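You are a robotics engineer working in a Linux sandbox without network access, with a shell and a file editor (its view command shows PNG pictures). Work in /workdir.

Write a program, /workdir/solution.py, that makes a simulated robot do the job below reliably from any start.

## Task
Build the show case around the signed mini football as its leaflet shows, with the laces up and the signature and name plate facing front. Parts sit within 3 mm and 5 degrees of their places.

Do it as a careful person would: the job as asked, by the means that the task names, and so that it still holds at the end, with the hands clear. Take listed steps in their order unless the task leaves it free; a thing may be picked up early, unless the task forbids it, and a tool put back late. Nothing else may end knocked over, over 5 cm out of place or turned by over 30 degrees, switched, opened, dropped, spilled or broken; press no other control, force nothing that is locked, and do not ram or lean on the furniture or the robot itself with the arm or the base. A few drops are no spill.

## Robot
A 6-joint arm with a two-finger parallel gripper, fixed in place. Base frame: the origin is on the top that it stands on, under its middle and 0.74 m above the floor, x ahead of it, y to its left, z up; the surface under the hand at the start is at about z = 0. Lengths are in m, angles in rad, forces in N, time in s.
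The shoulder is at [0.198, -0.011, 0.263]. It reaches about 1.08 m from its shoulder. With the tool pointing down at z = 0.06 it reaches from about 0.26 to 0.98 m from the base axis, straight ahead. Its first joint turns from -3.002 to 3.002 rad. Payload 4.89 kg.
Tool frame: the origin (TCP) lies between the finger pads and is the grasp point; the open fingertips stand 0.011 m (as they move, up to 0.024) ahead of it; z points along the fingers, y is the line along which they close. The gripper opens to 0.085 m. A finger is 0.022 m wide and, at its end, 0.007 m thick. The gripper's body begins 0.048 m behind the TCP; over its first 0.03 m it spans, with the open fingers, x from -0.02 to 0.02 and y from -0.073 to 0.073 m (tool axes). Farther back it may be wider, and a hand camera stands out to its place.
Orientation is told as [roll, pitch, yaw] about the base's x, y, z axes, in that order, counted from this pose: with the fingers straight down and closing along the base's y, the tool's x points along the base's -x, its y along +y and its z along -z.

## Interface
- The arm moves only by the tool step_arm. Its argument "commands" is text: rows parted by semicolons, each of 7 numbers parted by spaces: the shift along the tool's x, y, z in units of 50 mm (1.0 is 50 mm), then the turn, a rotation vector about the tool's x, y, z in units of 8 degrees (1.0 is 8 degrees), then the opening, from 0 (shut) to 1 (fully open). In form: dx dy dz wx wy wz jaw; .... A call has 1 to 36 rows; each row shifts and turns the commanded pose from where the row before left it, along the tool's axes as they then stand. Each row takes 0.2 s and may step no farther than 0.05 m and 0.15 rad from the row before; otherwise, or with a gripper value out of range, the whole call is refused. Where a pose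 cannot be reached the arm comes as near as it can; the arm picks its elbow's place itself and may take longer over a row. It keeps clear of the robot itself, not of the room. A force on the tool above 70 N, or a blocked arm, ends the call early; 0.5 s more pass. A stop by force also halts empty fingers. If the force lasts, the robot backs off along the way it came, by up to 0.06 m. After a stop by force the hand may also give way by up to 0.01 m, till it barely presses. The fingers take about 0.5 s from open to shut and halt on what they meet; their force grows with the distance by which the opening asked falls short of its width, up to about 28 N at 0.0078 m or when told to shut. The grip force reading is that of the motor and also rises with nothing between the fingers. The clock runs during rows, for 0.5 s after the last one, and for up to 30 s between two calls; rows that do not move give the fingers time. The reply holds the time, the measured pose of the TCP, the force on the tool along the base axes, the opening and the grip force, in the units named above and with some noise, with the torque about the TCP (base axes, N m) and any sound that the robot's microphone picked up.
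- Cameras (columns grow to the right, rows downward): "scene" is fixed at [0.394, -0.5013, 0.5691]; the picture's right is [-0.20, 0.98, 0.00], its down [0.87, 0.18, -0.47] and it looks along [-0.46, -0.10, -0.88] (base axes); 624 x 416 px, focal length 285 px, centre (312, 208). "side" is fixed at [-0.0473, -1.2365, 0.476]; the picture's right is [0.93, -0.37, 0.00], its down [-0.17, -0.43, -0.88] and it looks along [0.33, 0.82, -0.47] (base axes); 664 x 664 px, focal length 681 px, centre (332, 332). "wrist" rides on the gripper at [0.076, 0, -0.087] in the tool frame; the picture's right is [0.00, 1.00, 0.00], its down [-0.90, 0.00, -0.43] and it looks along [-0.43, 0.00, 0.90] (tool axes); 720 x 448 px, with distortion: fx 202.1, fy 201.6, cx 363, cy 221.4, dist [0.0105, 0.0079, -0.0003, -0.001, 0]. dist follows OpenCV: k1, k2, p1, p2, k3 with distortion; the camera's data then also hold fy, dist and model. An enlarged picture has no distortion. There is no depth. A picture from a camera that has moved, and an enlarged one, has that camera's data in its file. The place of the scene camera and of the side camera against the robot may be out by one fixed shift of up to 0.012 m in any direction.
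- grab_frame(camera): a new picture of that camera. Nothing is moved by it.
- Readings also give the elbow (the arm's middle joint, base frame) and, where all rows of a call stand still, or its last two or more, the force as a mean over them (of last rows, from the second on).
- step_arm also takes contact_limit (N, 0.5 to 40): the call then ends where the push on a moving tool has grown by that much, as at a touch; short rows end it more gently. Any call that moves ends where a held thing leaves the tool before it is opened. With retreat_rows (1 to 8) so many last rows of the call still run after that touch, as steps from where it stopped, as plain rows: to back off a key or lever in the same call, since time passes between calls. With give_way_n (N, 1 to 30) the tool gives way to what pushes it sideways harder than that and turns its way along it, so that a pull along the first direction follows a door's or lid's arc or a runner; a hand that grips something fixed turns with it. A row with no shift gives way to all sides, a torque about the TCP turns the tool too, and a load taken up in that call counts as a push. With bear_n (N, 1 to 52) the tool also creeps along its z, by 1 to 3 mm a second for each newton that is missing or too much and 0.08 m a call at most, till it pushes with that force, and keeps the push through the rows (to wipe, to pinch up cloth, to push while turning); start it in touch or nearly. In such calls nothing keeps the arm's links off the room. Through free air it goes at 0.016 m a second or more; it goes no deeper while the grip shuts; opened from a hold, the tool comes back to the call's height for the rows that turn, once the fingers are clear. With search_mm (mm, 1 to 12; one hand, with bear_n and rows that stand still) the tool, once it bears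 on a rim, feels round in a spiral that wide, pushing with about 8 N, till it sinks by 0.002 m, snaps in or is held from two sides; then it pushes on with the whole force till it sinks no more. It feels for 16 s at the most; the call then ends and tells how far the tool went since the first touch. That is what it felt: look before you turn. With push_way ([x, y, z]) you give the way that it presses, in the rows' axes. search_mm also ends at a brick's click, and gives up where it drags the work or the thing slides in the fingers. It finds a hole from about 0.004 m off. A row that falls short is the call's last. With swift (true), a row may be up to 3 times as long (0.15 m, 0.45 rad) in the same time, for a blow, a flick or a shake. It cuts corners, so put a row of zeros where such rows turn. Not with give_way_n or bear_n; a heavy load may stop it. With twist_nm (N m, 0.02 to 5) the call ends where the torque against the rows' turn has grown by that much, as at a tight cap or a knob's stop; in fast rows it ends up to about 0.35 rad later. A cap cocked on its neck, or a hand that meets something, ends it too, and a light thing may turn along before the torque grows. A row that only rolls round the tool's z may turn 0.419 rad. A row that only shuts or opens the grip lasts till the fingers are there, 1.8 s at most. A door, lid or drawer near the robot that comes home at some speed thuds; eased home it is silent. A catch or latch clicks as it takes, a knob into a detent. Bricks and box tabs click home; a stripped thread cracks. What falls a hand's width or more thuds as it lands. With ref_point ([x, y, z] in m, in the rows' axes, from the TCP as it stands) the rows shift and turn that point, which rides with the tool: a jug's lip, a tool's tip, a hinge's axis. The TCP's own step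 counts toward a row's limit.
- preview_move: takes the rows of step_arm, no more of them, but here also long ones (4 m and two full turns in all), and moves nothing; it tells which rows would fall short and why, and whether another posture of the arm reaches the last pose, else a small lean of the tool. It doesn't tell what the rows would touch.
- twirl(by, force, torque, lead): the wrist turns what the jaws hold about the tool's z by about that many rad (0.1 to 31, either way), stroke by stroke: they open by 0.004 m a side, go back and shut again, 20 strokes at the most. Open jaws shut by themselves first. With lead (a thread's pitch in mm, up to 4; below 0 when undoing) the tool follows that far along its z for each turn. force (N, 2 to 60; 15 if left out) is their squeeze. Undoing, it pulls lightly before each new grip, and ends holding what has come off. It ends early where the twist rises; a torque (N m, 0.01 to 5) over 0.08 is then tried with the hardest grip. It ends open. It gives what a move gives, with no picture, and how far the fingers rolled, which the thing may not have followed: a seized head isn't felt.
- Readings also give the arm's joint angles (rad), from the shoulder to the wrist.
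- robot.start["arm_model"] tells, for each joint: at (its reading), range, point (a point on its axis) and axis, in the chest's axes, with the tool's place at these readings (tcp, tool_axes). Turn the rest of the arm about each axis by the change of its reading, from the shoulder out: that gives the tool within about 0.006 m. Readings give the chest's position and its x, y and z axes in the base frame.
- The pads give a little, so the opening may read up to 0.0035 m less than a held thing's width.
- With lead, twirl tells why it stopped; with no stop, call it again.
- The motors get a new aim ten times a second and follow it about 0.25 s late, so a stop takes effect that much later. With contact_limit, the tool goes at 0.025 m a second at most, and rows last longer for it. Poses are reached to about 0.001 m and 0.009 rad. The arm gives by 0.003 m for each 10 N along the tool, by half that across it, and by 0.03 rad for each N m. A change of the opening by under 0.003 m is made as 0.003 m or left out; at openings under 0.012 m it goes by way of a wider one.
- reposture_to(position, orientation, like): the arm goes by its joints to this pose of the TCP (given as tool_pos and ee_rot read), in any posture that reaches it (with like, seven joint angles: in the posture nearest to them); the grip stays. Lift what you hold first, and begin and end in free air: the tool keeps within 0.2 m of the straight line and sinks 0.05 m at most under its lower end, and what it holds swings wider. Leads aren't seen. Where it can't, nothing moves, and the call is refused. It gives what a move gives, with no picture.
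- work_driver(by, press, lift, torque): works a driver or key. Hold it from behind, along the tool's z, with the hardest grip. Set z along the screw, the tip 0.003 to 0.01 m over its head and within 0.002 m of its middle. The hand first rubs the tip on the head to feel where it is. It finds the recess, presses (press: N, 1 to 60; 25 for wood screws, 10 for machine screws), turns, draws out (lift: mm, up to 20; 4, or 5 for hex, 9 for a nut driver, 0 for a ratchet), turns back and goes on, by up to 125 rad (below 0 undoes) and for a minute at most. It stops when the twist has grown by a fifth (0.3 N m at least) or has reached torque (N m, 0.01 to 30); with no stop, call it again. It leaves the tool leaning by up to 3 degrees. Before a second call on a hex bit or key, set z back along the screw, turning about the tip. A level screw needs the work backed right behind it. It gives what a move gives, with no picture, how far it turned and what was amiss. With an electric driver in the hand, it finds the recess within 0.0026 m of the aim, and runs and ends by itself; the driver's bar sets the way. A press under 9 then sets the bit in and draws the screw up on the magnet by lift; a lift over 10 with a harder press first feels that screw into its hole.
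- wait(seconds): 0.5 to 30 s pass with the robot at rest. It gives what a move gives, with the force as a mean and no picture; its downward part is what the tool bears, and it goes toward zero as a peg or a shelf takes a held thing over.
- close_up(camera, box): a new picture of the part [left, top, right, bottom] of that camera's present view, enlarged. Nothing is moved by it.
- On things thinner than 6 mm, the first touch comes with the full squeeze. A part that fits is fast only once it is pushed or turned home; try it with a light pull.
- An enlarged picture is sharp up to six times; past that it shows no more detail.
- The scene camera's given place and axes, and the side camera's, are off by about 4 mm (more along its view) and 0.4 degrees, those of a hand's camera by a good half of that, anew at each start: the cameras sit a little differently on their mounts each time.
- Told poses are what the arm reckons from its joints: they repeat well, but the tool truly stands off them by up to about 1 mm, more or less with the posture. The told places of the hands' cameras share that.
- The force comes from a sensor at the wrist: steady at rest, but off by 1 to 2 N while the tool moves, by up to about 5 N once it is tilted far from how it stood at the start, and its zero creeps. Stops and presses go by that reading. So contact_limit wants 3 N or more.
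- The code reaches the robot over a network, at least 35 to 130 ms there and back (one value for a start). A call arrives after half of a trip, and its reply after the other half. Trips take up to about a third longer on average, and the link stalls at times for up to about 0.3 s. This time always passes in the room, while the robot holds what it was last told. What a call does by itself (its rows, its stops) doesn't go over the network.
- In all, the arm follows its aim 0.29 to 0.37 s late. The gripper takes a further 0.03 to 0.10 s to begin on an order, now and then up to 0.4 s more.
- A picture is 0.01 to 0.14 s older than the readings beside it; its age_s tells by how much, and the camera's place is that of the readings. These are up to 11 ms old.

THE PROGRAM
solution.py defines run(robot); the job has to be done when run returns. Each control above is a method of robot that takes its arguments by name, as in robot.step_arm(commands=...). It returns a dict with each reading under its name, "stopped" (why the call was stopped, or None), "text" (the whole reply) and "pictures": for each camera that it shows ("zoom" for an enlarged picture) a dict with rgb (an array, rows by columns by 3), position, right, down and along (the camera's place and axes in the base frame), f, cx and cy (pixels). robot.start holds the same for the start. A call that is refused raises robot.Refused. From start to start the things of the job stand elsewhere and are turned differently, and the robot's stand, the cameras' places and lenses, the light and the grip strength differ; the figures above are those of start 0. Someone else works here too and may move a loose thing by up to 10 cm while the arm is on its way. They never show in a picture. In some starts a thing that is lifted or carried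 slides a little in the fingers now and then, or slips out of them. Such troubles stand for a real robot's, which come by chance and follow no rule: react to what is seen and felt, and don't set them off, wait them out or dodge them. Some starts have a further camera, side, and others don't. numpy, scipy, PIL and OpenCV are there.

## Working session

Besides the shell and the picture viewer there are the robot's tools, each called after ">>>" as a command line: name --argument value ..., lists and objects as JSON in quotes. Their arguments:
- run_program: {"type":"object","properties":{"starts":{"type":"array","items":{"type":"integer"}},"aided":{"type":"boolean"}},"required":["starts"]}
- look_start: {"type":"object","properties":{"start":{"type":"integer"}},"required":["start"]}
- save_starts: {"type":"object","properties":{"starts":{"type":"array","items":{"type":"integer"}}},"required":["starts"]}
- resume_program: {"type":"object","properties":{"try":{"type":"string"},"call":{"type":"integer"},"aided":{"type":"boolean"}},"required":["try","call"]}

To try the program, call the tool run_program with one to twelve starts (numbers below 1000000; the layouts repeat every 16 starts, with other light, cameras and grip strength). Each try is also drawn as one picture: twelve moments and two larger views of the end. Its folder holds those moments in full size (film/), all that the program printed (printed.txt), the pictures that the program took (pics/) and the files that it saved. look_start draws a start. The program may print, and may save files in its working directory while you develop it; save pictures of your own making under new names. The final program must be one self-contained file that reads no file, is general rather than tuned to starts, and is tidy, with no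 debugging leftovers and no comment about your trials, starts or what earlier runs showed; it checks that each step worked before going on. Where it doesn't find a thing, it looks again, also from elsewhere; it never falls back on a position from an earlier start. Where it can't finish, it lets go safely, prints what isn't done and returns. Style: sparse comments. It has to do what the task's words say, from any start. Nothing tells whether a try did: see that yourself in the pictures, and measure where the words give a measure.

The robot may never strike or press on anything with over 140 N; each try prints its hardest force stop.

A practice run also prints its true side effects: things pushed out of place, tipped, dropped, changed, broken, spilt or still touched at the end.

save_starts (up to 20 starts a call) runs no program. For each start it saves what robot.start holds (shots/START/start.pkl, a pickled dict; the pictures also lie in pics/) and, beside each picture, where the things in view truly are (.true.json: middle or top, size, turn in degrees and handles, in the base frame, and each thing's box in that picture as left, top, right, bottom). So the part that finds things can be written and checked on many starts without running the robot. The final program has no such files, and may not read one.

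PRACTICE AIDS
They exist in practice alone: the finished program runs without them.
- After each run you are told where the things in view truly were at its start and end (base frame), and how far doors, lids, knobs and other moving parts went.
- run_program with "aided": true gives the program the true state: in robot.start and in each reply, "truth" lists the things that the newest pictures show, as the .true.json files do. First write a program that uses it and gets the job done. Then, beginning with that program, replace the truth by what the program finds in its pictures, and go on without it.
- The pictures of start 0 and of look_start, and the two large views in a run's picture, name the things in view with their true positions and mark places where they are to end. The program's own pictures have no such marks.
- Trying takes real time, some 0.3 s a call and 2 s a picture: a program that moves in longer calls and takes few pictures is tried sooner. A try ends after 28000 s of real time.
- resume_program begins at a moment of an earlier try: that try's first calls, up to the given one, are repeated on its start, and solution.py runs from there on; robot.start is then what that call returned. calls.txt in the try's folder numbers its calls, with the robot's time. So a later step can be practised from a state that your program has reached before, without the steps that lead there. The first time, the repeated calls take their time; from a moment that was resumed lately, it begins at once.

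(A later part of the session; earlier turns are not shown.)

```bash
cd /workdir && cat src/a_geo.py src/b_shapes.py src/d_arm.py
```

```text
"""Builds the football show case in the order of its leaflet.

Every part is found by its colour, then measured by fitting its edges in enlarged pictures of
the hand camera. Held parts are measured again over their places, felt in, and checked afterwards.
"""
import contextlib
import copy
import itertools
import math

import cv2
import numpy as np
from scipy.ndimage import gaussian_filter1d
from scipy.optimize import least_squares
from scipy.spatial.transform import Rotation

MM = 1e-3
X, Y, Z = np.eye(3)


class Trouble(Exception):
    """A step did not work."""


class NoViewpoint(Trouble):
    pass


class BaseMoved(Trouble):
    pass


# ---------------------------------------------------------------- poses (4 x 4 matrices)

def pose(at=(0, 0, 0), turn=(0, 0, 0)):
    T = np.eye(4)
    T[:3, :3] = Rotation.from_rotvec(turn).as_matrix()
    T[:3, 3] = at
    return T


def flat(x, y, z, yaw=0.0):
    return pose((x, y, z), yaw * Z)


def inv(T):
    return np.linalg.inv(T)


def apply(T, points):
    return np.asarray(points) @ T[:3, :3].T + T[:3, 3]


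def shifted(T, by):
    return pose(by) @ T


def turn_of(T):
    return Rotation.from_matrix(T[:3, :3]).as_rotvec()


def gap(A, B):
    """Distance and angle between two poses."""
    D = inv(A) @ B
    return np.linalg.norm(D[:3, 3]), np.linalg.norm(turn_of(D))


def yaw_of(T):
    return math.atan2(T[1, 0] - T[0, 1], T[0, 0] + T[1, 1])


def wrap(angle):
    return (angle + math.pi) % math.tau - math.pi


def unit(v):
    return v / (np.linalg.norm(v, axis=-1, keepdims=True) + 1e-12)


def dot(a, b):
    return (a * b).sum(-1)


def ramp(v, low, high):
    return np.clip((v - low) / (high - low), 0, 1)


def signs(n):
    return np.array(list(itertools.product((-1.0, 1.0), repeat=n)))


def box(centre, half):
    """A box given in millimetres, as (pose, half sizes)."""
    return pose(np.array(centre) * MM), np.array(half) * MM


def moved(T, boxes):
    return [(T @ B, half) for B, half in boxes]


def corners(boxes):
    return np.vstack([apply(B, signs(3) * half) for B, half in boxes])


def inside(points, boxes, margin=0.0):
    hit = np.zeros(len(points), bool)
    for B, half in boxes:
        hit |= (np.abs(apply(inv(B), points)) < half + margin).all(1)
    return hit


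def hidden(points, eye, boxes):
    """Which points a box hides from the eye."""
    hit = np.zeros(len(points), bool)
    for B, half in boxes:
        local = inv(B)
        p = apply(local, points)
        ray = apply(local, eye) - p + 1e-12
        a, b = (-half - p) / ray, (half - p) / ray
        enter, leave = np.minimum(a, b).max(1), np.maximum(a, b).min(1)
        hit |= (enter < leave) & (leave > 0) & (enter < 1)
    return hit


def clearance(first, second):
    """A lower bound on the distance between two sets of boxes; below zero they overlap."""
    if not first or not second:
        return math.inf
    (A, a), (B, b) = (map(np.array, zip(*boxes)) for boxes in (first, second))
    u, v = np.broadcast_arrays(A[:, None, :3, :3], B[None, :, :3, :3])
    across = np.cross(u[..., None], v[..., None, :], axis=2).reshape(*u.shape[:3], 9)
    axes = unit(np.concatenate([u, v, across + 1e-6 * Z[:, None]], -1).swapaxes(-1, -2))
    apart = np.abs(dot(axes, (B[None, :, :3, 3] - A[:, None, :3, 3])[:, :, None]))
    return (apart - dot(np.abs(axes @ u), a[:, None, None]) - dot(np.abs(axes @ v), b[None, :, None])).max(-1).min()


# ---------------------------------------------------------------- colours (of white-balanced pixels)

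def hues(rgb):
    r, g, b = np.moveaxis(rgb + 6.0, -1, 0)
    return np.log(r / g), np.log(b / g), (r + g + b) / 3


def salmon(rgb):
    red, blue, light = hues(rgb)
    return ramp(red, .06, .12) * ramp(red, .48, .4) * ramp(blue + .5 * red, -.19, -.11) * ramp(light, 30, 45)


def wood(rgb):
    red, blue, light = hues(rgb)
    return ramp(red, .02, .08) * ramp(blue + .5 * red, -.11, -.17) * ramp(blue, -.58, -.48) * ramp(light, 30, 45)


def green(rgb):
    red, blue, light = hues(rgb)
    return ramp(red, -.42, -.6) * ramp(blue, -.2, -.35) * ramp(light, 18, 30)


def leather(rgb):
    red, blue, light = hues(rgb)
    return ramp(red - blue, .54, .66) * ramp(red, .18, .28) * ramp(blue, -.08, -.16)


def gold(rgb):
    red, blue, light = hues(rgb)
    return ramp(blue, -.48, -.62) * ramp(red, -.02, .08) * ramp(red, .42, .32) * ramp(light, 12, 20)


def metal(rgb):
    red, blue, light = hues(rgb)
    return np.maximum(ramp(np.abs(red + .04), .2, .14) * ramp(blue, -.3, -.2), ramp(light, 40, 28))


def cyan(rgb):
    red, blue, light = hues(rgb)
    return ramp(red, -.04, -.12) * ramp(blue - red, 0, .12) * ramp(light, 25, 40)


def black(rgb):
    red, blue, light = hues(rgb)
    return ramp(light, 75, 50) * ramp(np.hypot(red, blue), .6, .4)


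# ---------------------------------------------------------------- the parts

HALF_TURN = [np.eye(4), pose(turn=math.pi * Z)]
QUARTER_TURNS = [pose(turn=k * math.pi / 2 * Z) for k in range(4)]
ON_END = [pose(turn=side * math.pi / 2 * Y) for side in (-1, 1)]


class Shape:
    """A part made of boxes with rounded edges, less some cut-out boxes; the origin is its middle.

    `levels` are the heights of its middle and of its plainest cross-sections before it is taken,
    `grips` are (turn about z, width, height of the fingertips, depth between the pads), all in millimetres;
    the hand takes them `off_middle`, at one of the `leans` (degrees). `holder` is the box that it first stands in,
    `turns` are the ways round that it may be built in, `wobble` is how far it may be tilted about x and y,
    and `proof` is the share of its outline that a close look must find.
    """

    def __init__(self, name, colour, levels, boxes, cuts=(), bulk=None, bevel=0.7, piece=3.0,
                 grips=(), off_middle=(0,), leans=(0, 12, -12, 24, -24, 36, -36, 48, -48),
                 holder=(), turns=HALF_TURN, wobble=(.02, .003), proof=0.65, shiny=False, kind=None):
        self.name, self.colour, self.shiny, self.bevel = name, colour, shiny, bevel * MM
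        self.rest, *self.levels = np.array(levels) * MM
        self.grips, self.off_middle, self.leans = grips, np.array(off_middle) * MM, np.radians(leans)
        self.holder, self.turns, self.wobble, self.proof = list(holder), turns, wobble, proof
        self.opaque, self.bulk, self.kind = boxes, bulk or boxes, kind or self
        self.half = np.abs(corners(self.bulk)).max(0)
        pieces = []
        for (B, half), axis, side in itertools.product([*boxes, *cuts], range(3), signs(2)):
            along, u, v = np.roll(np.eye(3), -axis, 0)
            length = 2 * half[axis] - 2 * self.bevel - 0.6 * MM
            if length < 1.2 * MM:
                continue
            n = math.ceil(length / piece / MM)
            steps = ((np.arange(n) + .5) / n - .5) * length
            points = B[:3, 3] + half * (side[0] * u + side[1] * v) + steps[:, None] * along
            around = [points + 0.1 * MM * (a * u + b * v) for a, b in signs(2)]
            solid = np.array([inside(q, boxes) & ~inside(q, cuts) for q in around])
            for k in np.flatnonzero(solid.sum(0) == 1):
                a, b = signs(2)[solid[:, k].argmax()]
                pieces.append([points[k], along * length / n / 2, -a * u, -b * v])
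        self.pieces = np.array(pieces)

    def guise(self, **changes):
        """This shape as it is met out of its place."""
        other = copy.copy(self)
        vars(other).update(changes)
        return other

    def outline(self, eye):
        """Pieces of the edges in sight: middles, half lengths, normals, and which are creases, not outline."""
        points, along, n1, n2 = np.moveaxis(self.pieces, 1, 0)
        sight = unit(eye - points)
        out = unit(np.cross(along, sight))
        out *= np.sign(dot(out, n1 + n2))[:, None]
        facing = np.sort([dot(n1, sight), dot(n2, sight)], axis=0)
        crease = facing[0] > 0.12
        normal = np.where(crease[:, None], unit(n1 + n2), out)
        keep = (facing[1] > 0) & ~hidden(points + 0.3 * MM * normal, eye, self.opaque) & (crease | (facing[0] < 0))
        return (points + self.bevel * (normal - n1 - n2))[keep], along[keep], out[keep], crease[keep]

    def flank(self, x, z):
        """Points of the front where writing would be, for x and z from -1 to 1."""
        return np.stack(np.broadcast_arrays(.85 * x, -1.0, .3 + .5 * z), -1) * self.half


class Ball(Shape):
    @staticmethod
    def radius(x):
        return 26.7 * MM * (1 - (x / (47.5 * MM)) ** 2) ** 0.77

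    def outline(self, eye):
        x = np.tile(np.linspace(-45, 45, 31) * MM, 2)
        r = self.radius(x)
        slope = (self.radius(x + 1e-5) - r) / 1e-5
        reach = (r + slope * (eye[0] - x)) / math.hypot(eye[1], eye[2])
        angle = math.atan2(eye[2], eye[1]) + np.repeat([-1, 1], 31) * np.arccos(np.clip(reach, -1, 1))
        points = np.c_[x, r * np.cos(angle), r * np.sin(angle)]
        out = unit(np.c_[-slope, np.cos(angle), np.sin(angle)])
        keep = np.abs(reach) < 1
        return points[keep], (unit(np.cross(out, eye - points)) * MM)[keep], out[keep], ~keep[keep]

    def flank(self, x, z):
        radius, angle = self.radius(22 * MM * x), np.radians(30 + 22 * z)
        return np.stack([22 * MM * x, -radius * np.cos(angle), radius * np.sin(angle)], -1)


def pane(name, half):
    rim = [b for i in (-1, 1) for b in (box((i * (half - .5), 0, 0), (.5, 1.5, 37)), box((0, 0, i * 36.5), (half, 1.5, .5)))]
    return Shape(name, cyan, (46, 83), rim, bulk=[box((0, 0, 0), (half, 1.5, 37))],
                 bevel=0.3, piece=4, grips=[(0, 3, 7, 30)], holder=[box((0, 0, -30), (half + 7, 8, 7))])


CASE_Y, POST_X, POST_Y, SLOT_Y = 9.8, 62.05, 45.05, -60.4
BOARD = Shape("board", wood, (4.5, 9), [box((0, 0, 0), (130, 115, 4.5))], piece=10)
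BASE = Shape("base", salmon, (11, 20), [box((0, 0, 0), (80.15, 72.15, 11))],
             [box((i * POST_X, CASE_Y + j * POST_Y, 4), (7.85, 7.85, 7)) for i, j in signs(2)]
             + [box((0, CASE_Y, 9), (29.15, 21.4, 2)), box((0, SLOT_Y, 7), (35.6, 2.05, 4))],
             piece=4, turns=[np.eye(4)])
CRADLE = Shape("cradle", green, (13, 18), [box((0, 0, 0), (28.4, 21, 8))], [box((0, 0, 4), (24.4, 17, 4))],
               grips=[(0, 42, -1.5, 9.5), (90, 57, -1.5, 9.5)], wobble=(.2, .2))
BALL = Ball("football", leather, (35, 38),
            [box((0, 0, 0), half) for half in ((46, 8, 8), (33, 17, 17), (22, 26, 12), (22, 12, 26))],
            grips=[(0, 52, -12, 24)], holder=[box((0, 0, -22), (29, 22, 4))], turns=[np.eye(4)], proof=0.45)
PLATE = Shape("name plate", gold, (22, 32), [box((0, 0, 0), (35, 1.4, 13))], bevel=0.4,
              grips=[(0, 3, -2.5, 15.5)], holder=[box((0, 0, -9), (42, 8, 4))], turns=[np.eye(4)])
POST = Shape("post", metal, (53.5, 28, 50, 74, 96), [box((i * 4.8, j * 4.8, 0), (2.7, 2.7, 44.5)) for i, j in signs(2)]
             + [box((0, 0, 0), (3.5, 3.5, 44.5))], bulk=[box((0, 0, 0), (7.5, 7.5, 44.5))],
             grips=[(0, 15, 12.5, 32), (90, 15, 12.5, 32)], holder=[box((0, 0, -37.5), (14, 14, 7))],
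             turns=QUARTER_TURNS, wobble=(.01, .01), proof=0.8, shiny=True)
LYING_POST = Shape("lying post", metal, (7.5,), [box((0, i * 4.8, j * 4.8), (44.5, 2.7, 2.7)) for i, j in signs(2)]
                   + [box((0, 0, 0), (44.5, 3.5, 3.5))], bulk=[box((0, 0, 0), (44.5, 7.5, 7.5))],
                   grips=[(0, 15, -5.5, 12), (0, 15, 0, 7)], off_middle=range(3, 50, 8), leans=(0, 15, -15, 30, -30, 42, 54),
                   turns=[Q @ E for Q in QUARTER_TURNS for E in ON_END], wobble=(.1, .2), proof=0.8, shiny=True, kind=POST)
LEANING_POST = POST.guise(holder=[], wobble=(.2, .2), proof=0.7)
SHORT_PANE, LONG_PANE = pane("short pane", 40.5), pane("long pane", 57.5)
LID = Shape("lid", black, (25, 19),
            [b for i in (-1, 1) for b in (box((i * 72.8, 0, -9.7), (1.5, 57.3, 6.3)),
                                             box((0, i * 55.8, -9.7), (74.3, 1.5, 6.3)))],
            bulk=[box((0, 0, -9.7), (74.3, 57.3, 6.3)), box((0, 0, 6), (11.5, 11.5, 10))], piece=5,
            grips=[(0, 23, -1, 17), (90, 23, -1, 17)], proof=0.5)
DROPPED = {CRADLE: [CRADLE.guise(rest=30 * MM, levels=[36 * MM])],
           POST: [LEANING_POST.guise(rest=POST.rest + up, levels=np.array(POST.levels) + up) for up in (-9 * MM, 13 * MM)]}


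# ---------------------------------------------------------------- the arm

DOWN = np.diag([-1.0, 1.0, -1.0, 1.0])
SHOULDER = np.array([0.06, 0.0, 0.263])
FULL_OPENING = 0.085
TRAVEL_Z = 0.21
STAND = [box((-100, 0, 84), (255, 215, 19))]


def fingertip(width):
    """How far the fingertips stand ahead of the TCP."""
    return math.sqrt(0.0575 ** 2 - (width / 2 - 0.0057) ** 2) - 0.033


def fingers(width):
    tip, inner = fingertip(width) / MM, width / 2 / MM
    steps = ((0, 6, 11, 9), (6, 14, 11, 14), (14, 26, 12, 21), (26, 45, 14, 32), (45, 72, 20, 45))
    steps = [(low, high, broad, min(thick, 73 - inner)) for low, high, broad, thick in steps]
    return [box((0, side * (inner + thick / 2), tip - (low + high) / 2), (broad, thick / 2, (high - low) / 2))
            for side in (-1, 1) for low, high, broad, thick in steps]


PALM = [box((0, side * 39, -63), (20, 34, 15)) for side in (-1, 1)]
WRIST = [box((0, 0, -88), (22, 62, 10)), box((0, 0, -150), (41, 41, 52)), box((0, 0, -255), (58, 58, 55)),
         box((-45, 0, -100), (15, 20, 20)), box((78, 0, -98), (24, 24, 24))]


def joints(T):
    """The first and the last joint's angles at a tool pose, and how far the arm is from folding up."""
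    wrist = T[:3, 3] - 0.2421 * T[:3, 2] - SHOULDER
    radius = math.hypot(wrist[0], wrist[1])
    pan = math.atan2(wrist[1], wrist[0]) - math.asin(min(1, 0.1333 / radius))
    ahead = np.array([math.cos(pan), math.sin(pan), 0])
    link = unit(np.cross(np.cross(Z, ahead), T[:3, 2]))
    roll = math.atan2(T[:3, 2] @ np.cross(link, T[:3, 0]), link @ T[:3, 0])
    wrist = wrist + 0.0997 * link
    return pan, roll, min(math.hypot(wrist @ ahead, wrist[2]) - 0.155, radius - 0.2)


def within_limits(T):
    pan, roll, room = joints(T)
    return abs(roll) < 3.0 and room > 0


def swing(A, B):
    """The turn about the vertical from one tool pose to another that keeps the last joint in its range."""
    (pan_a, roll_a, _), (pan_b, roll_b, _) = joints(A), joints(B)
    return wrap(pan_b - pan_a) - (roll_b - roll_a)


def line(A, B, step, turn):
    """Poses from A to B, at most a step and a turn apart."""
    about = swing(A, B)
    rest = turn_of(inv(A) @ pose(turn=-about * Z) @ B)
    way = B[:3, 3] - A[:3, 3]
    n = max(1, math.ceil(max(np.linalg.norm(way) / step, (abs(about) + np.linalg.norm(rest)) / turn)))
    poses = []
    for s in np.arange(1, n + 1) / n:
        T = pose(turn=s * about * Z) @ A @ pose(turn=s * rest)
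        T[:3, 3] = A[:3, 3] + s * way
        poses.append(T)
    return poses


def route(A, B):
    """Waypoints from A to B over everything on the table; the hand turns and climbs only well away from the robot."""
    ends, height = [], max(TRAVEL_Z, A[2, 3], B[2, 3])
    for T in (A, B):
        up = shifted(T, max(0.0, TRAVEL_Z - T[2, 3]) * Z)
        out = (up[:3, 3] - SHOULDER) * (1, 1, 0)
        away = shifted(up, max(0.0, 0.36 - np.linalg.norm(out)) * unit(out))
        away[0, 3] = max(away[0, 3], 0.12)
        ends.append([up, away, shifted(away, (height - away[2, 3]) * Z)])
    if gap(A, B)[1] < 0.05 and gap(A, B)[0] < 0.15:
        return [shifted(T, (height - T[2, 3]) * Z) for T in (A, B)] + [B]
    return [*ends[0], *ends[1][::-1], B]


class Arm:
    def __init__(self, robot):
        self.robot, self.jaw, self.keep_out = robot, 1.0, []
        self.dice = np.random.default_rng(0)
        self.read(robot.start)

    def read(self, reply):
        self.pose = pose(reply["tool_pos"], Rotation.from_euler("xyz", reply["ee_rot"]).as_rotvec()) @ DOWN
        self.force, self.width = np.array(reply["ft_force"]), reply["grip_width"]

    def rows(self, waypoints, step, turn):
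        rows, here = [], self.pose
        for goal in waypoints:
            if max(gap(here, goal)) > 1e-5:
                for T in line(here, goal, step, turn):
                    move = inv(here) @ T
                    rows.append([*move[:3, 3] / 0.05, *turn_of(move) / math.radians(8), self.jaw])
                    here = T
        return rows

    @staticmethod
    def text(rows):
        return "; ".join(" ".join(f"{v:.5f}" for v in row) for row in rows)

    def can_follow(self, waypoints):
        rows = self.rows(waypoints, 0.5, 0.8)
        try:
            return not rows or "every row is in reach" in self.robot.preview_move(commands=self.text(rows))["text"]
        except self.robot.Refused:
            return False

    def follow(self, waypoints, step=0.04, rest=1, **limits):
        """Moves through the waypoints and gives the reason if the arm was stopped."""
        rows = self.rows(waypoints, step, 0.14) + [[0] * 6 + [self.jaw]] * rest
        for k in range(0, len(rows), 36):
            reply = self.robot.step_arm(commands=self.text(rows[k:k + 36]), **limits)
            self.read(reply)
            if reply["stopped"]:
                return reply["stopped"]
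        return None

    def go(self, *waypoints, step=0.04):
        stopped = self.follow(waypoints, step, rest=2)
        if stopped or gap(self.pose, waypoints[-1])[0] > 6 * MM:
            raise Trouble(f"the arm did not get there ({stopped or 'out of reach'})")

    def travel(self, goal):
        self.go(*route(self.pose, goal))

    def come_forward(self):
        """Swings the arm on its first joint until it is well clear of the camera mast behind it."""
        turn = pose(SHOULDER) @ pose(turn=math.copysign(0.1, -self.pose[1, 3]) * Z) @ pose(-SHOULDER)
        waypoints = [self.pose]
        while waypoints[-1][0, 3] < 0.12:
            waypoints.append(turn @ waypoints[-1])
        if len(waypoints) > 1 and self.can_follow(waypoints):
            self.go(*waypoints)

    def grip(self, width):
        self.jaw = float(np.clip(width / FULL_OPENING, 0, 1))
        self.follow([], rest=3)

    def settle(self, goal, points, tolerance):
        """Comes to the goal again and again until the given tool points are right, seen from above.

        The motors take no change under about a millimetre, so each approach ends a little differently.
        Tells whether the hand stayed free.
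        """
        wanted, unloaded, turns, shifts = apply(goal, points), self.force, 0, 0
        for attempt in range(24):
            off = (apply(self.pose, points) - wanted) * (1, 1, 0)
            tilt = turn_of(goal @ inv(self.pose))
            slack = 1 + attempt / 16
            if np.linalg.norm(off, axis=1).max() < tolerance * slack and np.linalg.norm(tilt) < 6e-3:
                break
            aim, kick = self.pose.copy(), np.zeros(3)
            if np.linalg.norm(tilt) > 16 * tolerance * slack:
                turns, shifts = turns + 1, 0
                aim[:3, :3] = pose(turn=tilt / min(turns, 2))[:3, :3] @ aim[:3, :3]
                kick = 0.02 * unit(self.dice.normal(size=3))
            shifts += 1
            aim = shifted(aim, (wanted - apply(aim, points)).mean(0) / min(shifts, 2))
            away = 2.5 * MM * unit(self.dice.normal(size=3) * (1, 1, 0)) + 1.5 * MM * Z
            if self.follow([shifted(aim @ pose(turn=kick), away), aim]) or np.linalg.norm(self.force - unloaded) > 2.5:
                return False
        return True

    def feel_down(self, height, limit):
        """Goes down to a height in short steps; tells whether something bore the hand up on the way."""
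        unloaded = self.force[2]
        for _ in range(math.ceil((self.pose[2, 3] - height) / (0.8 * MM))):
            if self.follow([shifted(self.pose, -1.3 * MM * Z)], rest=0) or self.force[2] - unloaded > limit:
                return True
            if self.pose[2, 3] < height:
                break
        return False
```

```bash
cd /workdir && cat src/c_fit.py src/e_eyes.py src/f_find.py; cat dev_hook.py dev_drop1.py; cat ed.py lg rl; ls
```

```text
# ---------------------------------------------------------------- pictures and edge fitting

class View:
    """A picture without distortion; `cover` holds the boxes that may stand in front of things."""

    def __init__(self, picture, gains=1.0, mount=np.eye(4), cover=()):
        self.rgb = (picture["rgb"] * gains).astype(np.float32)
        self.f, self.centre = picture["f"], np.array([picture["cx"], picture["cy"]])
        self.told = np.eye(4)
        axes = np.c_[picture["right"], picture["down"], picture["along"]]
        self.told[:3, :3] = Rotation.from_matrix(axes).as_matrix()
        self.told[:3, 3] = picture["position"]
        self.frame, self.cover = self.told @ mount, list(cover)

    @property
    def eye(self):
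        return self.frame[:3, 3]

    def behind(self, boxes):
        view = copy.copy(self)
        view.cover = self.cover + boxes
        return view

    def project(self, points):
        local = apply(inv(self.frame), points)
        return self.centre + self.f * local[..., :2] / np.maximum(local[..., 2:], 1e-3)

    def frames(self, points):
        uv = self.project(points)
        return ((uv > 3) & (uv < np.array(self.rgb.shape[1::-1]) - 4)).all(-1)

    def shows(self, points):
        return self.frames(points) & ~hidden(points, self.eye, self.cover)

    def sample(self, uv, image=None):
        image = self.rgb if image is None else image
        grid = uv.reshape(len(uv), -1, 2).astype(np.float32)
        return cv2.remap(image, grid, None, cv2.INTER_LINEAR).reshape(*uv.shape[:-1], *image.shape[2:])


class Edges:
    """How strongly a view shows a part's edge, at steps across each piece of its expected outline."""

    STEPS = 24

    def __init__(self, shape, T, view, reach):
        points, along, out, crease = shape.outline(apply(inv(T), view.eye))
        points, along, out = apply(T, points), along @ T[:3, :3].T, out @ T[:3, :3].T
        keep = view.shows(points + along) & view.shows(points - along) & view.shows(points + 0.7 * MM * out)
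        self.points, along, self.out, self.crease = points[keep], along[keep], out[keep], crease[keep]
        self.view, self.count = view, int(keep.sum())
        if not self.count:
            return
        uv = view.project(self.points)
        lengthwise = view.project(self.points + along) - uv
        across = (view.project(self.points + 1e-4 * self.out) - uv) / 1e-4
        way = unit(lengthwise)
        across -= way * dot(across, way)[:, None]
        pixel = 1 / np.median(np.linalg.norm(across, axis=1))
        self.step = (reach + 3 * pixel) / self.STEPS
        self.offsets = np.arange(-self.STEPS, self.STEPS + 1) * self.step
        grid = (uv[:, None, None] + self.offsets[:, None, None] * across[:, None, None]
                + np.linspace(-.9, .9, 7)[:, None] * lengthwise[:, None, None])
        colours = view.sample(grid).mean(2)
        blur = max(0.6 * pixel / self.step, 0.7)
        slope = np.linalg.norm(gaussian_filter1d(colours, blur, axis=1, order=1, mode="nearest"), axis=2)
        self.contrast = slope * max(1.5 * blur, pixel / self.step) * 2.5
        like, aside = shape.colour(colours), round(max(1.8 * pixel / self.step, 1))
        inner, outer = (like.take(np.arange(len(self.offsets)) + k, axis=1, mode="clip") for k in (-aside, aside))
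        likely = np.where(self.crease[:, None], np.maximum(inner, outer), inner * (1 - 0.4 * outer))
        trust = 0.7 + 0.2 * likely if shape.shiny else 0.2 + 0.8 * likely
        self.strength = trust * self.contrast / (self.contrast + 5 + 0.25 * colours.mean(2))
        self.pixel = pixel
        self.length = np.clip(np.linalg.norm(lengthwise, axis=1) * pixel / MM, 0.1, 1)
        self.weight = self.length * (1 - 0.6 * self.crease)

    def jacobian(self, frame):
        """Outward shift of each piece for small shifts and turns in the given frame."""
        points, out = apply(inv(frame), self.points), self.out @ frame[:3, :3]
        return np.c_[out, np.cross(points, out)]

    def peaks(self, spread):
        """Offset and strength of the likeliest edge across each piece."""
        c = self.contrast
        top = (c[:, 1:-1] >= c[:, :-2]) & (c[:, 1:-1] > c[:, 2:])
        odds = self.strength[:, 1:-1] ** 2 * top * np.exp(-0.5 * (self.offsets[1:-1] / spread) ** 2)
        rows, k = np.arange(self.count), odds.argmax(1) + 1
        a, b, d = c[rows, k - 1], c[rows, k], c[rows, k + 1]
        fine = np.clip(0.5 * (a - d) / np.minimum(a - 2 * b + d, -1e-6), -.5, .5)
        return self.offsets[k] + fine * self.step, self.strength[rows, k] * (odds.max(1) > 0)


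FINE, ROUGH = (2, 1.2, 0.7, 0.6), (3, 2, 1.5, 1.3)


def nudged(T, frame, by):
    return frame @ pose(by[:3], by[3:]) @ inv(frame) @ T


def looks_at(shape, views, offset=np.eye(4)):
    """What a fit goes by: shapes, each with its offset from the fitted pose and a view of it."""
    return [(shape, offset, view) for view in views]


def sighted(looks, T, reach):
    return [e for e in (Edges(shape, T @ offset, view, reach) for shape, offset, view in looks) if e.count]


def sweep(looks, T, frame, spans, prior):
    """The best pose on a grid over the given spans of the frame's six freedoms."""
    ends = apply(inv(frame) @ T, signs(3) * looks[0][0].half)
    size = np.r_[1, 1, 1, [np.linalg.norm(np.cross(ends, axis), axis=1).max() for axis in (X, Y, Z)]]
    reach = float(np.linalg.norm(spans * size))
    seen = sighted(looks, T, reach)
    if not seen:
        return T
    jacobians = [e.jacobian(frame) for e in seen]
    lever = np.percentile(np.abs(np.vstack(jacobians)), 90, axis=0)
    counts = np.minimum(np.ceil(spans * lever / max(0.5 * MM, reach / 20)), 12).astype(int)
    grid = np.array(list(itertools.product(*(np.linspace(-s, s, 2 * n + 1) if n else [0.0]
                                             for s, n in zip(spans, counts)))), np.float32)
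    # Pieces that alone tell of a freedom count for more.
    scaled = np.vstack([J * spans * e.weight[:, None] ** 0.5 for e, J in zip(seen, jacobians)])
    spread = np.linalg.inv(scaled.T @ scaled + (2 * MM) ** 2 * np.eye(6))
    score = np.zeros(len(grid))
    for e, J in zip(seen, jacobians):
        weight = e.weight * np.minimum(dot(J * spans @ spread, J * spans) + 0.3 / len(scaled), 0.3)
        strength = gaussian_filter1d(e.strength * weight[:, None], 0.6, axis=1)
        for row, j in zip(strength, J / e.step):
            score += row[np.clip(np.rint(grid @ j).astype(int) + e.STEPS, 0, 2 * e.STEPS)]
    score *= np.exp(-0.02 * ((grid / prior) ** 2).sum(1))
    return nudged(T, frame, grid[score.argmax()].astype(float))


def robust_step(J, offsets, weights, prior, drift, scale):
    """Least squares step that plays down outliers and is drawn back to the prior."""
    step = np.zeros(J.shape[1])
    for _ in range(6):
        w = weights / (1 + ((offsets - J @ step) / scale) ** 2) ** 2 / (0.3 * MM) ** 2
        normal = J.T @ (J * w[:, None]) + np.diag(prior ** -2.0)
        step = np.linalg.solve(normal, J.T @ (w * offsets) - drift / prior ** 2)
    return step


def fit(looks, T, prior, spans=None, frame=None, reaches=FINE):
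    """Fits a part's pose to its edges. Gives the pose and the share of its outline that was found."""
    frame, prior, start = T if frame is None else frame, np.array(prior), T
    if spans is not None and looks:
        T = sweep(looks, T, frame, np.array(spans), prior)
    share = 0.0
    for reach in np.array(reaches) * MM:
        seen = sighted(looks, T, reach)
        if sum(e.count for e in seen) < 8:
            return T, 0.0
        pixel = np.mean([e.pixel for e in seen])
        offsets, strength = np.hstack([e.peaks(max(0.6 * reach, pixel)) for e in seen])
        J, weight = np.vstack([e.jacobian(frame) for e in seen]), np.hstack([e.weight for e in seen])
        drift = inv(frame) @ T @ inv(start) @ frame
        step = robust_step(J, offsets, strength * weight, prior, np.r_[drift[:3, 3], turn_of(drift)],
                           max(0.6 * reach, pixel))
        T = nudged(T, frame, step)
        found = np.abs(offsets - J @ step) < max(0.6 * reach, 0.8 * pixel)
        share = np.average(found * ramp(strength, 0.1, 0.28), weights=weight * np.hstack([1.01 - e.crease for e in seen]))
    return T, float(share)


def level_share(looks, T):
    """The share found of those edges that tell a part's height."""
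    found, weights = [np.zeros(1)], [np.full(1, 1e-3)]
    for e in sighted(looks, T, 0.7 * MM):
        offsets, strength = e.peaks(max(0.4 * MM, e.pixel))
        found.append((np.abs(offsets) < max(0.5 * MM, e.pixel)) * ramp(strength, 0.1, 0.28))
        weights.append(e.length * e.out[:, 2] ** 2 + 1e-3)
    return np.average(np.hstack(found), weights=np.hstack(weights))


def best_of(fits):
    return max(fits, key=lambda result: result[1])


# ---------------------------------------------------------------- the hand camera

VIEW_Z, LOW_VIEW_Z = 0.39, 0.3


class Camera:
    def __init__(self, robot, arm):
        self.robot, self.arm = robot, arm
        picture = robot.start["pictures"]["wrist"]
        self.size = np.array(picture["rgb"].shape[1::-1])
        self.focal = np.array([picture["f"], picture.get("fy", picture["f"])])
        self.centre = np.array([picture["cx"], picture["cy"]])
        self.distortion = picture.get("dist", [0, 0])[:2]
        self.on_tool = inv(arm.pose) @ View(picture).told
        self.mount, self.gains = np.eye(4), np.ones(3)

    def pixels(self, T, points):
        local = apply(inv(T @ self.on_tool), points)
        ray = local[:, :2] / np.maximum(local[:, 2:], 0.02)
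        square = np.minimum(dot(ray, ray), 5)[:, None]
        return self.centre + self.focal * ray * (1 + self.distortion[0] * square + self.distortion[1] * square ** 2)

    def would_show(self, T, points):
        uv = self.pixels(T, points)
        blocked = hidden(points, (T @ self.on_tool)[:3, 3], moved(T, fingers(self.arm.width) + PALM) + STAND)
        return ((uv > 4) & (uv < self.size - 4)).all(1) & ~blocked

    def shoot(self, points):
        """An enlarged picture of the given points."""
        uv = self.pixels(self.arm.pose, points)
        low, high = np.clip(uv.min(0) - 4, 0, self.size), np.clip(uv.max(0) + 4, 0, self.size)
        half = self.size / 2 * np.clip(((high - low) / self.size).max(), 1 / 6, 1)
        middle = np.clip((low + high) / 2, half, self.size - half)
        reply = self.robot.close_up(camera="wrist", box=[int(v) for v in (*middle - half, *middle + half)])
        hand = moved(self.arm.pose, fingers(self.arm.width + 3 * MM) + PALM)
        shaded = hidden(points, points + Z, STAND).mean() > 0.6
        return View(reply["pictures"]["zoom"], self.gains * (3 if shaded else 1), self.mount, hand + STAND)

    def look_from(self, eye, points, facing=None):
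        """Takes the camera to about the given place, turned as little as may be, and shoots the points."""
        options = []
        outward = unit((eye - SHOULDER) * (1, 1, 0))
        for turn, out in itertools.product(np.radians(np.arange(0, 360, 15)), (0, 0.04, 0.08, 0.14, 0.2)):
            T = pose(turn=(yaw_of(self.arm.pose @ DOWN) + turn) * Z) @ DOWN
            T = shifted(T, eye + out * outward - (T @ self.on_tool)[:3, 3])
            if within_limits(T) and clearance(moved(T, fingers(self.arm.width)), self.arm.keep_out) > 0:
                turned = abs(swing(self.arm.pose, T)) if facing is None else 4 * abs(wrap(yaw_of(T @ DOWN) - facing))
                options.append((turned + 30 * out - 40 * self.would_show(T, points).mean(), T))
        for _, T in sorted(options, key=lambda option: option[0])[:20]:
            waypoints = route(self.arm.pose, T)
            if self.arm.can_follow(waypoints):
                self.arm.go(*waypoints)
                return self.shoot(points)
        raise NoViewpoint("no place to look from")

    def scan(self, sights, half):
        """Views, each from above a place and of a square of the table, as far as they can be had."""
        views, grid = [], np.array(list(itertools.product((-half, 0, half), (-half, 0, half), (0, 0.06))))
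        for place, middle in sights:
            with contextlib.suppress(NoViewpoint):
                views.append(self.look_from(np.r_[place, max(VIEW_Z, 1.9 * half)], np.r_[middle, 0] + grid))
        if not views:
            raise NoViewpoint("no place to look from")
        return views

    def balance(self, views):
        """Sets the colour gains so that the table, the commonest dull colour, is a middle grey."""
        colours = np.vstack([cv2.blur(view.rgb, (5, 5))[::4, ::4].reshape(-1, 3) for view in views])
        red, blue, light = hues(colours)
        tint, centre = np.c_[red, blue], np.zeros(2)
        for width in (0.3, 0.2, 0.12, 0.08):
            near = (np.linalg.norm(tint - centre, axis=1) < width) & (light > np.percentile(light, 35))
            if near.sum() < 50:
                return
            centre = np.median(tint[near], axis=0)
        change = 125 / np.median(colours[near], axis=0)
        self.gains = self.gains * change
        for view in views:
            view.rgb *= change

    def calibrate(self, T, poses, views):
        """Finds how the camera really sits from poses of one level thing; gives that thing's true pose."""
        noise = np.r_[[0.3 * MM] * 3, 0.0015, 0.0015, 0.0005]
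        prior = np.r_[[3 * MM] * 3, [0.003] * 3, 1, 1, 1e-5, 0.002, 0.002, 1]

        def misfit(p):
            mount, thing = pose(p[:3], p[3:6]), T @ pose(p[6:9], p[9:])
            errors = [inv(thing) @ view.told @ mount @ inv(view.frame) @ P for P, view in zip(poses, views)]
            return np.hstack([np.r_[E[:3, 3], turn_of(E)] / noise for E in errors] + [p / prior])

        p = least_squares(misfit, np.zeros(12), loss="soft_l1", f_scale=2, x_scale=MM).x
        self.mount = pose(p[:3], p[3:6])
        return T @ pose(p[6:9], p[9:])


# ---------------------------------------------------------------- finding parts

def overhead(view, points):
    """How well a view looks down on the points."""
    sharp = (view.f / view.eye[2]) ** 2 * unit(view.eye - points)[:, 2] ** 8
    return sharp * (view.frames(points) & ~hidden(points, view.eye, STAND))


def plan_view(views, colour, xs, ys, levels):
    """How much of a colour the views show on a level grid, blended over the levels and views."""
    total, weights = 0.0, 1e-9
    for view in views:
        image = colour(cv2.GaussianBlur(view.rgb, (0, 0), 0.7)).astype(np.float32)
        for level in levels:
            points = np.stack(np.meshgrid(xs, ys, [level]), -1).reshape(-1, 3)
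            weight = overhead(view, points).reshape(len(ys), -1)
            total = total + weight * view.sample(view.project(points).reshape(len(ys), -1, 2), image)
            weights = weights + weight
    return total / weights


def colour_match(shape, colours, local, cell, band):
    """How well the part's colour fills its outline, seen from above, and stops there."""
    def contrast(within, without):
< truncated lines 302-307 >
...ape.half[1]:
        strip = np.abs(local[:, 1]) < shape.half[1]
        for beyond in (local[:, 0] - shape.half[0], -local[:, 0] - shape.half[0]):
            end = contrast(*(strip & (np.abs(beyond + side * 1.5 * band) < 1.3 * band) for side in (1, -1)))
            score = np.minimum(score, 0.3 * score + end)
    return score


def candidates(shape, views, low, high, count):
    """Likely poses of a part within the area, by its colour."""
    cell = float(np.clip(shape.half[:2].min() / 12, 1.5 * MM, 5 * MM))
    xs, ys = (np.arange(a, b, cell) for a, b in zip(low, high))
    colours = plan_view(views, shape.colour, xs, ys, shape.levels)
    band, size = max(3 * cell, 5 * MM), np.linalg.norm(shape.half[:2])
    steps = np.arange(-math.ceil((size + 3 * band) / cell), math.ceil((size + 3 * band) / cell) + 1) * cell
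    patch = np.stack(np.meshgrid(steps, steps, [0.0]), -1).reshape(-1, 3)

    period = math.pi / 2 if shape.kind is POST else math.pi
    best, yaws = np.zeros_like(colours), np.zeros_like(colours)
    for yaw in np.linspace(0, period, math.ceil(period * size / cell / 1.5), endpoint=False):
        score = colour_match(shape, colours, apply(pose(turn=-yaw * Z), patch), cell, band)
        yaws[score > best] = yaw
        best = np.maximum(best, score)

    found = []
    for _ in range(count):
        _, score, _, (i, j) = cv2.minMaxLoc(best)
        T = flat(xs[i], ys[j], shape.rest, yaws[j, i])
        if score > 0.15:
            found.append((score, T))
        taken = apply(T, np.c_[signs(2), np.zeros(4)] * np.maximum(shape.half, 15 * MM))[[0, 1, 3, 2], :2]
        cv2.fillConvexPoly(best, np.rint((taken - low) / cell).astype(np.int32), 0)
    return found


def search(shape, views, low, high, count, best=3):
    """The likeliest poses of a part, checked against its edges in the best few views, the best first."""
    found = []
    for score, T in candidates(shape, views, low, high, count):
        ranked = sorted(views, key=lambda v: -overhead(v, apply(T, signs(3) * shape.half)).sum())
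        turns = {BASE: (0, math.pi), POST: (-0.5, 0, 0.5)}.get(shape.kind, [0])
        P, share = best_of(fit(looks_at(shape, ranked[:best]), T @ pose(turn=turn * Z), [.006, .006, .001, .02, .003, .3],
                               [.005, .005, 0, 0, 0, min(.3, .004 / shape.half[0])], reaches=ROUGH) for turn in turns)
        found.append((share * score, flat(*P[:2, 3], shape.rest, yaw_of(P))))
    return sorted(found, key=lambda item: -item[0])


def grain(view):
    """The lines on metal at each pixel, as pairs that turn twice as far as the lines do."""
    rgb = cv2.GaussianBlur(view.rgb, (0, 0), 0.7)
    shade = np.log(rgb + 10)
    square = ((cv2.Sobel(shade, -1, 1, 0) + 1j * cv2.Sobel(shade, -1, 0, 1)) ** 2).sum(-1)
    square /= np.abs(square) + 0.8
    layers = np.dstack([square.real, square.imag, metal(rgb)]).astype(np.float32)
    layers = cv2.GaussianBlur(layers, (0, 0), 3 * MM * view.f / view.eye[2])
    return layers[..., :2] * layers[..., 2:]


def bars(views, low, high, taken, count):
    """Likely poses of fallen posts: places outside the taken boxes where all views show lines of a post's length."""
    grains = [grain(view) for view in views]

    def lines(points):
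        return np.array([view.sample(view.project(points), image) @ (1, 1j) for view, image in zip(views, grains)])

    columns = np.stack(np.meshgrid(*(np.arange(a, b, 4 * MM) for a, b in zip((*low, 8 * MM), (*high, 0.095)))), -1)
    seen = lines(columns.reshape(-1, *columns.shape[2:])).reshape(len(views), -1)
    strongest = np.argsort(-np.prod(np.abs(seen) + 0.02, axis=0))[:30000]
    strongest = strongest[~inside(columns.reshape(-1, 3)[strongest], taken, 3 * MM)]
    middles, across = columns.reshape(-1, 3)[strongest], np.sqrt(seen[:, strongest] + 1e-9)
    normals = [unit(np.cross(np.c_[-a.imag, a.real] @ view.frame[:3, :2].T, middles - view.eye)) * np.abs(a)[:, None]
               for view, a in zip(views, across)]
    axes = np.linalg.eigh(np.einsum("vni,vnj->nij", normals, normals))[1][..., 0]

    steps = np.arange(-60, 61, 6) * MM
    weights = (np.abs(steps) < 0.043) / 15 - (np.abs(steps) > 0.05) / 8
    ways = np.array([unit(view.project(middles + MM * axes) - view.project(middles)) @ (1, 1j) for view in views])
    along = np.maximum(-(lines(middles[:, None] + steps[:, None] * axes[:, None]) * ways[..., None].conj() ** 2).real, 0)
    scores = np.prod(np.maximum(along @ weights, 0) + 0.02, axis=0) ** (1 / len(views))
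    scores *= middles[:, 2] - LYING_POST.half[0] * np.abs(axes[:, 2]) > -4 * MM
    for _ in range(count):
        k = scores.argmax()
        if scores[k] > 0.2:
            yield scores[k], flat(*middles[k], math.atan2(axes[k, 1], axes[k, 0])) @ pose(turn=-math.asin(axes[k, 2]) * Y)
        scores = scores * ((np.linalg.norm(middles - middles[k], axis=1) > 0.015) | (np.abs(axes @ axes[k]) < 0.95))


def writing(shape, T, views):
    """How much fine pattern the part's front shows; None where no view sees that side."""
    for view in views:
        if apply(inv(T), view.eye)[1] < -0.08:
            patch = apply(T, shape.flank(*np.meshgrid(np.linspace(-1, 1, 120), np.linspace(-1, 1, 40))))
            shade = np.log(cv2.GaussianBlur(view.sample(view.project(patch))[..., 1], (0, 0), 0.7) + 10)
            return np.abs(shade - cv2.blur(shade, (15, 15))).mean()
    return None


# ---- practice only
import pickle, traceback, os, inspect as _i, time as _time
np.set_printoptions(precision=2, suppress=True, linewidth=200)
def show(T): return f"{np.round(T[:3,3]*1e3,1)} {np.round(np.degrees(Rotation.from_matrix(T[:3,:3]).as_euler('xyz')),1)}"
_print = print
_logf = []
def print(*a, **k):
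    if not _logf: _logf.append(open('log.txt', 'w'))
    _print(*a, file=_logf[0], flush=True)
    if not str(a[0]).startswith(' '): _print(*a)
DEV = dict(truth={}, fits=[], calls=0, job=None, searches=[], log=[], held=[], lines=[])
def _v(v): return dict(id=v.id, frame=v.frame, cover=v.cover, gains=DEV['job'].camera.gains)
_fit = fit
def fit(looks, T, prior, spans=None, frame=None, reaches=FINE):
    k = dict(reaches=reaches)
    R, share = _fit(looks, T, prior, spans, frame, **k)
    if not looks: return R, share
    shape = looks[0][0]; views = [l[2] for l in looks if l[0] is shape]
    who = [f.function for f in _i.stack(0)[1:7] if f.function not in ('measure', '<lambda>', '<genexpr>', 'best_of', '<listcomp>')][0]
    if who not in ('search', 'fallen_posts'):
        F = T if frame is None else frame
        tr = [t for t in DEV['truth'].get(DEV['calls'], []) if 'centre' in t and np.linalg.norm(np.array(t['centre']) - R[:3, 3]) < .02 and shape.name.split()[-1] in t['name'] and 'board' not in t['name']]
        if who == 'measure_held': DEV['held'].append(share)
        (DEV['lines'].append if who == 'measure_held' else print)(f"  fit{len(DEV['fits'])} c{DEV['calls']} {who} {shape.name} {share:.2f} by {show(inv(F) @ R @ inv(T) @ F)} -> {show(R)}" + (
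              f" ERR {np.round((R[:3,3]-tr[0]['centre']) * 1e3,1)} yaw {tr[0]['yaw']} tilt {tr[0].get('tilt')}" if tr else ''))
        DEV['fits'].append(dict(shape=shape.name, T0=T, T=R, share=share, prior=prior, spans=spans, frame=frame, who=who, k=k, views=[_v(v) for v in views]))
    return R, share
_search = search
def search(shape, views, low, high, count, *a, **k):
    r = _search(shape, views, low, high, count, *a, **k)
    print(f"  search{len(DEV['searches'])} c{DEV['calls']} {shape.name}", [(round(float(q), 2), *[round(float(x) * 1e3) for x in T[:2, 3]]) for q, T in r[:7]])
    DEV['searches'].append(dict(shape=shape.name, views=[_v(v) for v in views], low=low, high=high, count=count, found=r))
    return r
_ts = Bench.take_stock
def take_stock(self, views, low, high, *a, **k):
    n = len(self.parts); _ts(self, views, low, high, *a, **k)
    tr = [t for v in views for t in DEV['truth'].get(v.id, []) if 'centre' in t]
    def err(p):
        e = [np.linalg.norm(t['centre'] - p.pose[:3, 3]) for t in tr if p.shape.name.split()[-1] in t['name'] and 'board' not in t['name']]
        return round(min(e) * 1e3) if e else None
    if n > 1: print(f"  stock c{DEV['calls']} at {np.round((low + high) * 500)}", [(p.shape.name + '*' * (p.shape.kind is not p.shape), show(p.pose), err(p)) for p in self.parts[n:]],
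        'posts', sorted({(*[round(x * 1e3) for x in t['centre']], t.get('tilt')) for t in tr if 'post' in t['name']}) if self.missing(POST) else '')
    DEV.setdefault('stocks', []).append(dict(views=[_v(v) for v in views], low=low, high=high, call=DEV['calls'], boards=self.boards, fixtures=list(self.fixtures),
        parts=[(p.shape.name, p.pose, p.built_in, p.holder) for p in self.parts[:n]]))
Bench.take_stock = take_stock
_vinit = View.__init__
def _init(self, picture, *a, **k):
    _vinit(self, picture, *a, **k); self.id = DEV['calls']
View.__init__ = _init
class Spy:
    def __init__(s, robot): s.r = robot; s.start = robot.start if 'wrist' in robot.start.get('pictures', {}) else {**robot.start, **robot.wait(seconds=0.5), **robot.grab_frame(camera='wrist')}; s.Refused = robot.Refused
    def __getattr__(s, name):
        def call(**k):
            DEV['calls'] += 1
            try: r = getattr(s.r, name)(**k)
            except s.Refused as e: print('  REFUSED', DEV['calls'], name, str(e)[:200]); raise
            if r.get('stopped'): print('  STOP', DEV['calls'], r['stopped'], r.get('ft_force'), r.get('tool_pos'))
            if name == 'preview_move' and 'every row is in reach' not in r['text']: print('  PREVIEW', DEV['calls'], r['text'][:300].replace('\n', ' | '))
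            if r.get('truth'): DEV['truth'][DEV['calls']] = r['truth']
            if name == 'step_arm':
                DEV['log'].append((DEV['calls'], k, {a: r.get(a) for a in ('clock','tool_pos','ee_rot','ft_force','torque','grip_width','gripper_force','stopped','joint angles')}))
                for line in r['text'].splitlines():
                    if line.split(':')[0] not in ('clock','tool_pos','ee_rot','ft_force','torque','grip_width','gripper_force','joint angles','elbow','chest position','chest axes','joints allow a turn about the tool\'s z of') and 'mean' not in line: print('  TEXT', DEV['calls'], line[:200])
            return r
        return call
_settle = Arm.settle
def settle(self, goal, points, tolerance):
    n = DEV['calls']; r = _settle(self, goal, points, tolerance)
    off = (apply(self.pose, points) - apply(goal, points))
    print(f"  settle {r} {DEV['calls']-n} calls, off {np.round(off.mean(0)*1e3,2)} max {np.linalg.norm(off[:,:2],axis=1).max()*1e3:.2f} tilt {np.round(turn_of(goal@inv(self.pose))*1e3,1)}")
    return r
Arm.settle = settle
_feel = Arm.feel_down
def feel(self, distance, limit):
    z = self.pose[2, 3]; n = len(DEV['log']); r = _feel(self, distance, limit); h = DEV['job'].hold
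    print(f"  feel c{DEV['calls']} to {distance*1e3:.1f} -> {r} went {(z-self.pose[2,3])*1e3:.1f}", [tuple(l[2]['ft_force']) for l in DEV['log'][n-1:]][-3:],
          'rel', show(inv(DEV['job'].bench.base.pose @ h.place) @ self.pose @ h.in_hand) if h else '')
    return r
Arm.feel_down = feel
_grip = Arm.grip
def grip(self, width):
    _grip(self, width); print(f"  grip c{DEV['calls']} {width*1e3:.1f} -> {self.width*1e3:.1f}", DEV['log'][-1][2]['gripper_force'], self.force, 'tool', show(self.pose @ DOWN), 't', DEV['log'][-1][2]['clock'])
Arm.grip = grip
_mh = Job.measure_held
def measure_held(self, *a, **k):
    DEV['held'], DEV['lines'] = [], []; before = self.arm.pose @ self.hold.in_hand; part = self.hold.part
    try: _mh(self, *a, **k)
    finally:
        n = len(DEV['held']); k = [i for i in range(n) if DEV['fits'][i - n]['T'] is part.pose]
        if k: print(DEV['lines'][k[0]], 'slid %.1f' % ((before - part.pose)[2, 3] * 1e3), k[0], np.round(DEV['held'], 2))
Job.measure_held = measure_held
_jinit = Job.__init__
def jinit(self, robot): DEV['job'] = self; _jinit(self, robot)
Job.__init__ = jinit
_run = run
def run(robot):
    try: _run(Spy(robot))
    except Exception: print(traceback.format_exc())
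    finally:
        try: DEV['end'] = [t for c in ('wrist', 'scene') for t in robot.grab_frame(camera=c).get('truth', [])]
        except Exception: pass
        DEV['mount'] = DEV['job'].camera.mount
        pickle.dump({k: v for k, v in DEV.items() if k != 'job'}, open('dev.pkl', 'wb'))
        print(' mount', show(DEV['job'].camera.mount), 'gains', DEV['job'].camera.gains, 'calls', DEV['calls'])

# ---- practice only: posts are let go on their way
_put = Job.put
def put(self, step):
    if step.shape is POST and self.hold.part.shape is POST and step not in DEV.setdefault('dropped', []) and step in (STEPS[3], STEPS[5], STEPS[6]):
        DEV['dropped'].append(step); hold, arm = self.hold, self.arm
        rng = DEV.setdefault('rng', np.random.default_rng(int(self.camera.gains[0] * 1e6)))
        goal = shifted(self.bench.base.pose @ hold.place, (step.entry + MEASURING_HEIGHT) * Z) @ inv(hold.in_hand)
        rows = arm.rows(route(arm.pose, goal), .04, .14)
        k = int(rng.uniform(.3, 1) * len(rows)); rows = (rows + [[0] * 7] * 2)[:k + 3]
        for r in rows[k:]: r[6] = (hold.width + 6 * MM) / FULL_OPENING
        for i in range(0, len(rows), 36): arm.read(arm.robot.step_arm(commands=arm.text(rows[i:i + 36])))
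        arm.grip(0)
        raise Trouble('dropped on purpose')
    _put(self, step)
Job.put = put
del STEPS[7:]
_run1 = run
def run(robot):
    _d = pickle.dump
    def dump(D, f): _d({k: v for k, v in D.items() if k not in ('dropped', 'rng')}, f)
    pickle.dump = dump
    _run1(robot)
def sub(f,*pairs):
    f='/workdir/'+f; s=open(f).read()
    for a,b in pairs:
        assert s.count(a)==1,(f,a,s.count(a)); s=s.replace(a,b)
    open(f,'w').write(s)
def between(f,a,b,new):
    f='/workdir/'+f; s=open(f).read(); i=s.index(a); j=s.index(b,i+1) if b else len(s)
    open(f,'w').write(s[:i]+new+s[j:])
#!/bin/bash
grep -v "PREVIEW\|<genexpr>" /workdir/runs/$1/log.txt | sed 's/  */ /g; s/\[ /[/g' | cut -c1-${2:-200}
#!/bin/bash
# recovery log
/workdir/lg $1 ${2:-170} | grep -v "search\|measure_base\|lean \|name plate\|measure_held\|^ settle\|^ feel\|TEXT\|grip c[0-9]* [1-9]" | awk '/trying again/{f=1} f' | sed 's/^ //; s/ by \[[^]]*\] \[[^]]*\]//; s/trying again/!!/; s/ t [0-9.]*$//' | grep -v "inspect post [01]\.[09]\|pick_up post"
data.py
dev_collect.py
dev_drop.py
dev_drop1.py
dev_hook.py
dev_one.py
dev_res.py
dev_tilt.py
dev_truth.py
dev_try.py
drops.py
dv.py
ed.py
found.pkl
lg
lib0.py
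log.txt
meas.py
meas_base.py
mk.sh
mo.py
mont.py
ov.py
pics
reach_an.py
refit.py
rl
runs
sf.py
shots
slides.py
sm.py
solution.py
src
start0
t1.py
t2.py
t3.py
t4.py
t5.py
t_a.py
t_bar.py
t_bar2.py
t_c.py
t_chk.py
t_draw.py
t_face.py
t_feel.py
t_find.py
t_find2.py
t_grip.py
t_grip2.py
t_grip3.py
t_hand.py
t_held.py
t_held2.py
t_insp.py
t_lay.py
t_lying.py
t_post.py
t_rec.py
t_s.py
t_st.py
t_under.py
tl.py
tools_list.py
v4
v5_dev.py
v6_dev.py
v7_dev.py
v7_src
```

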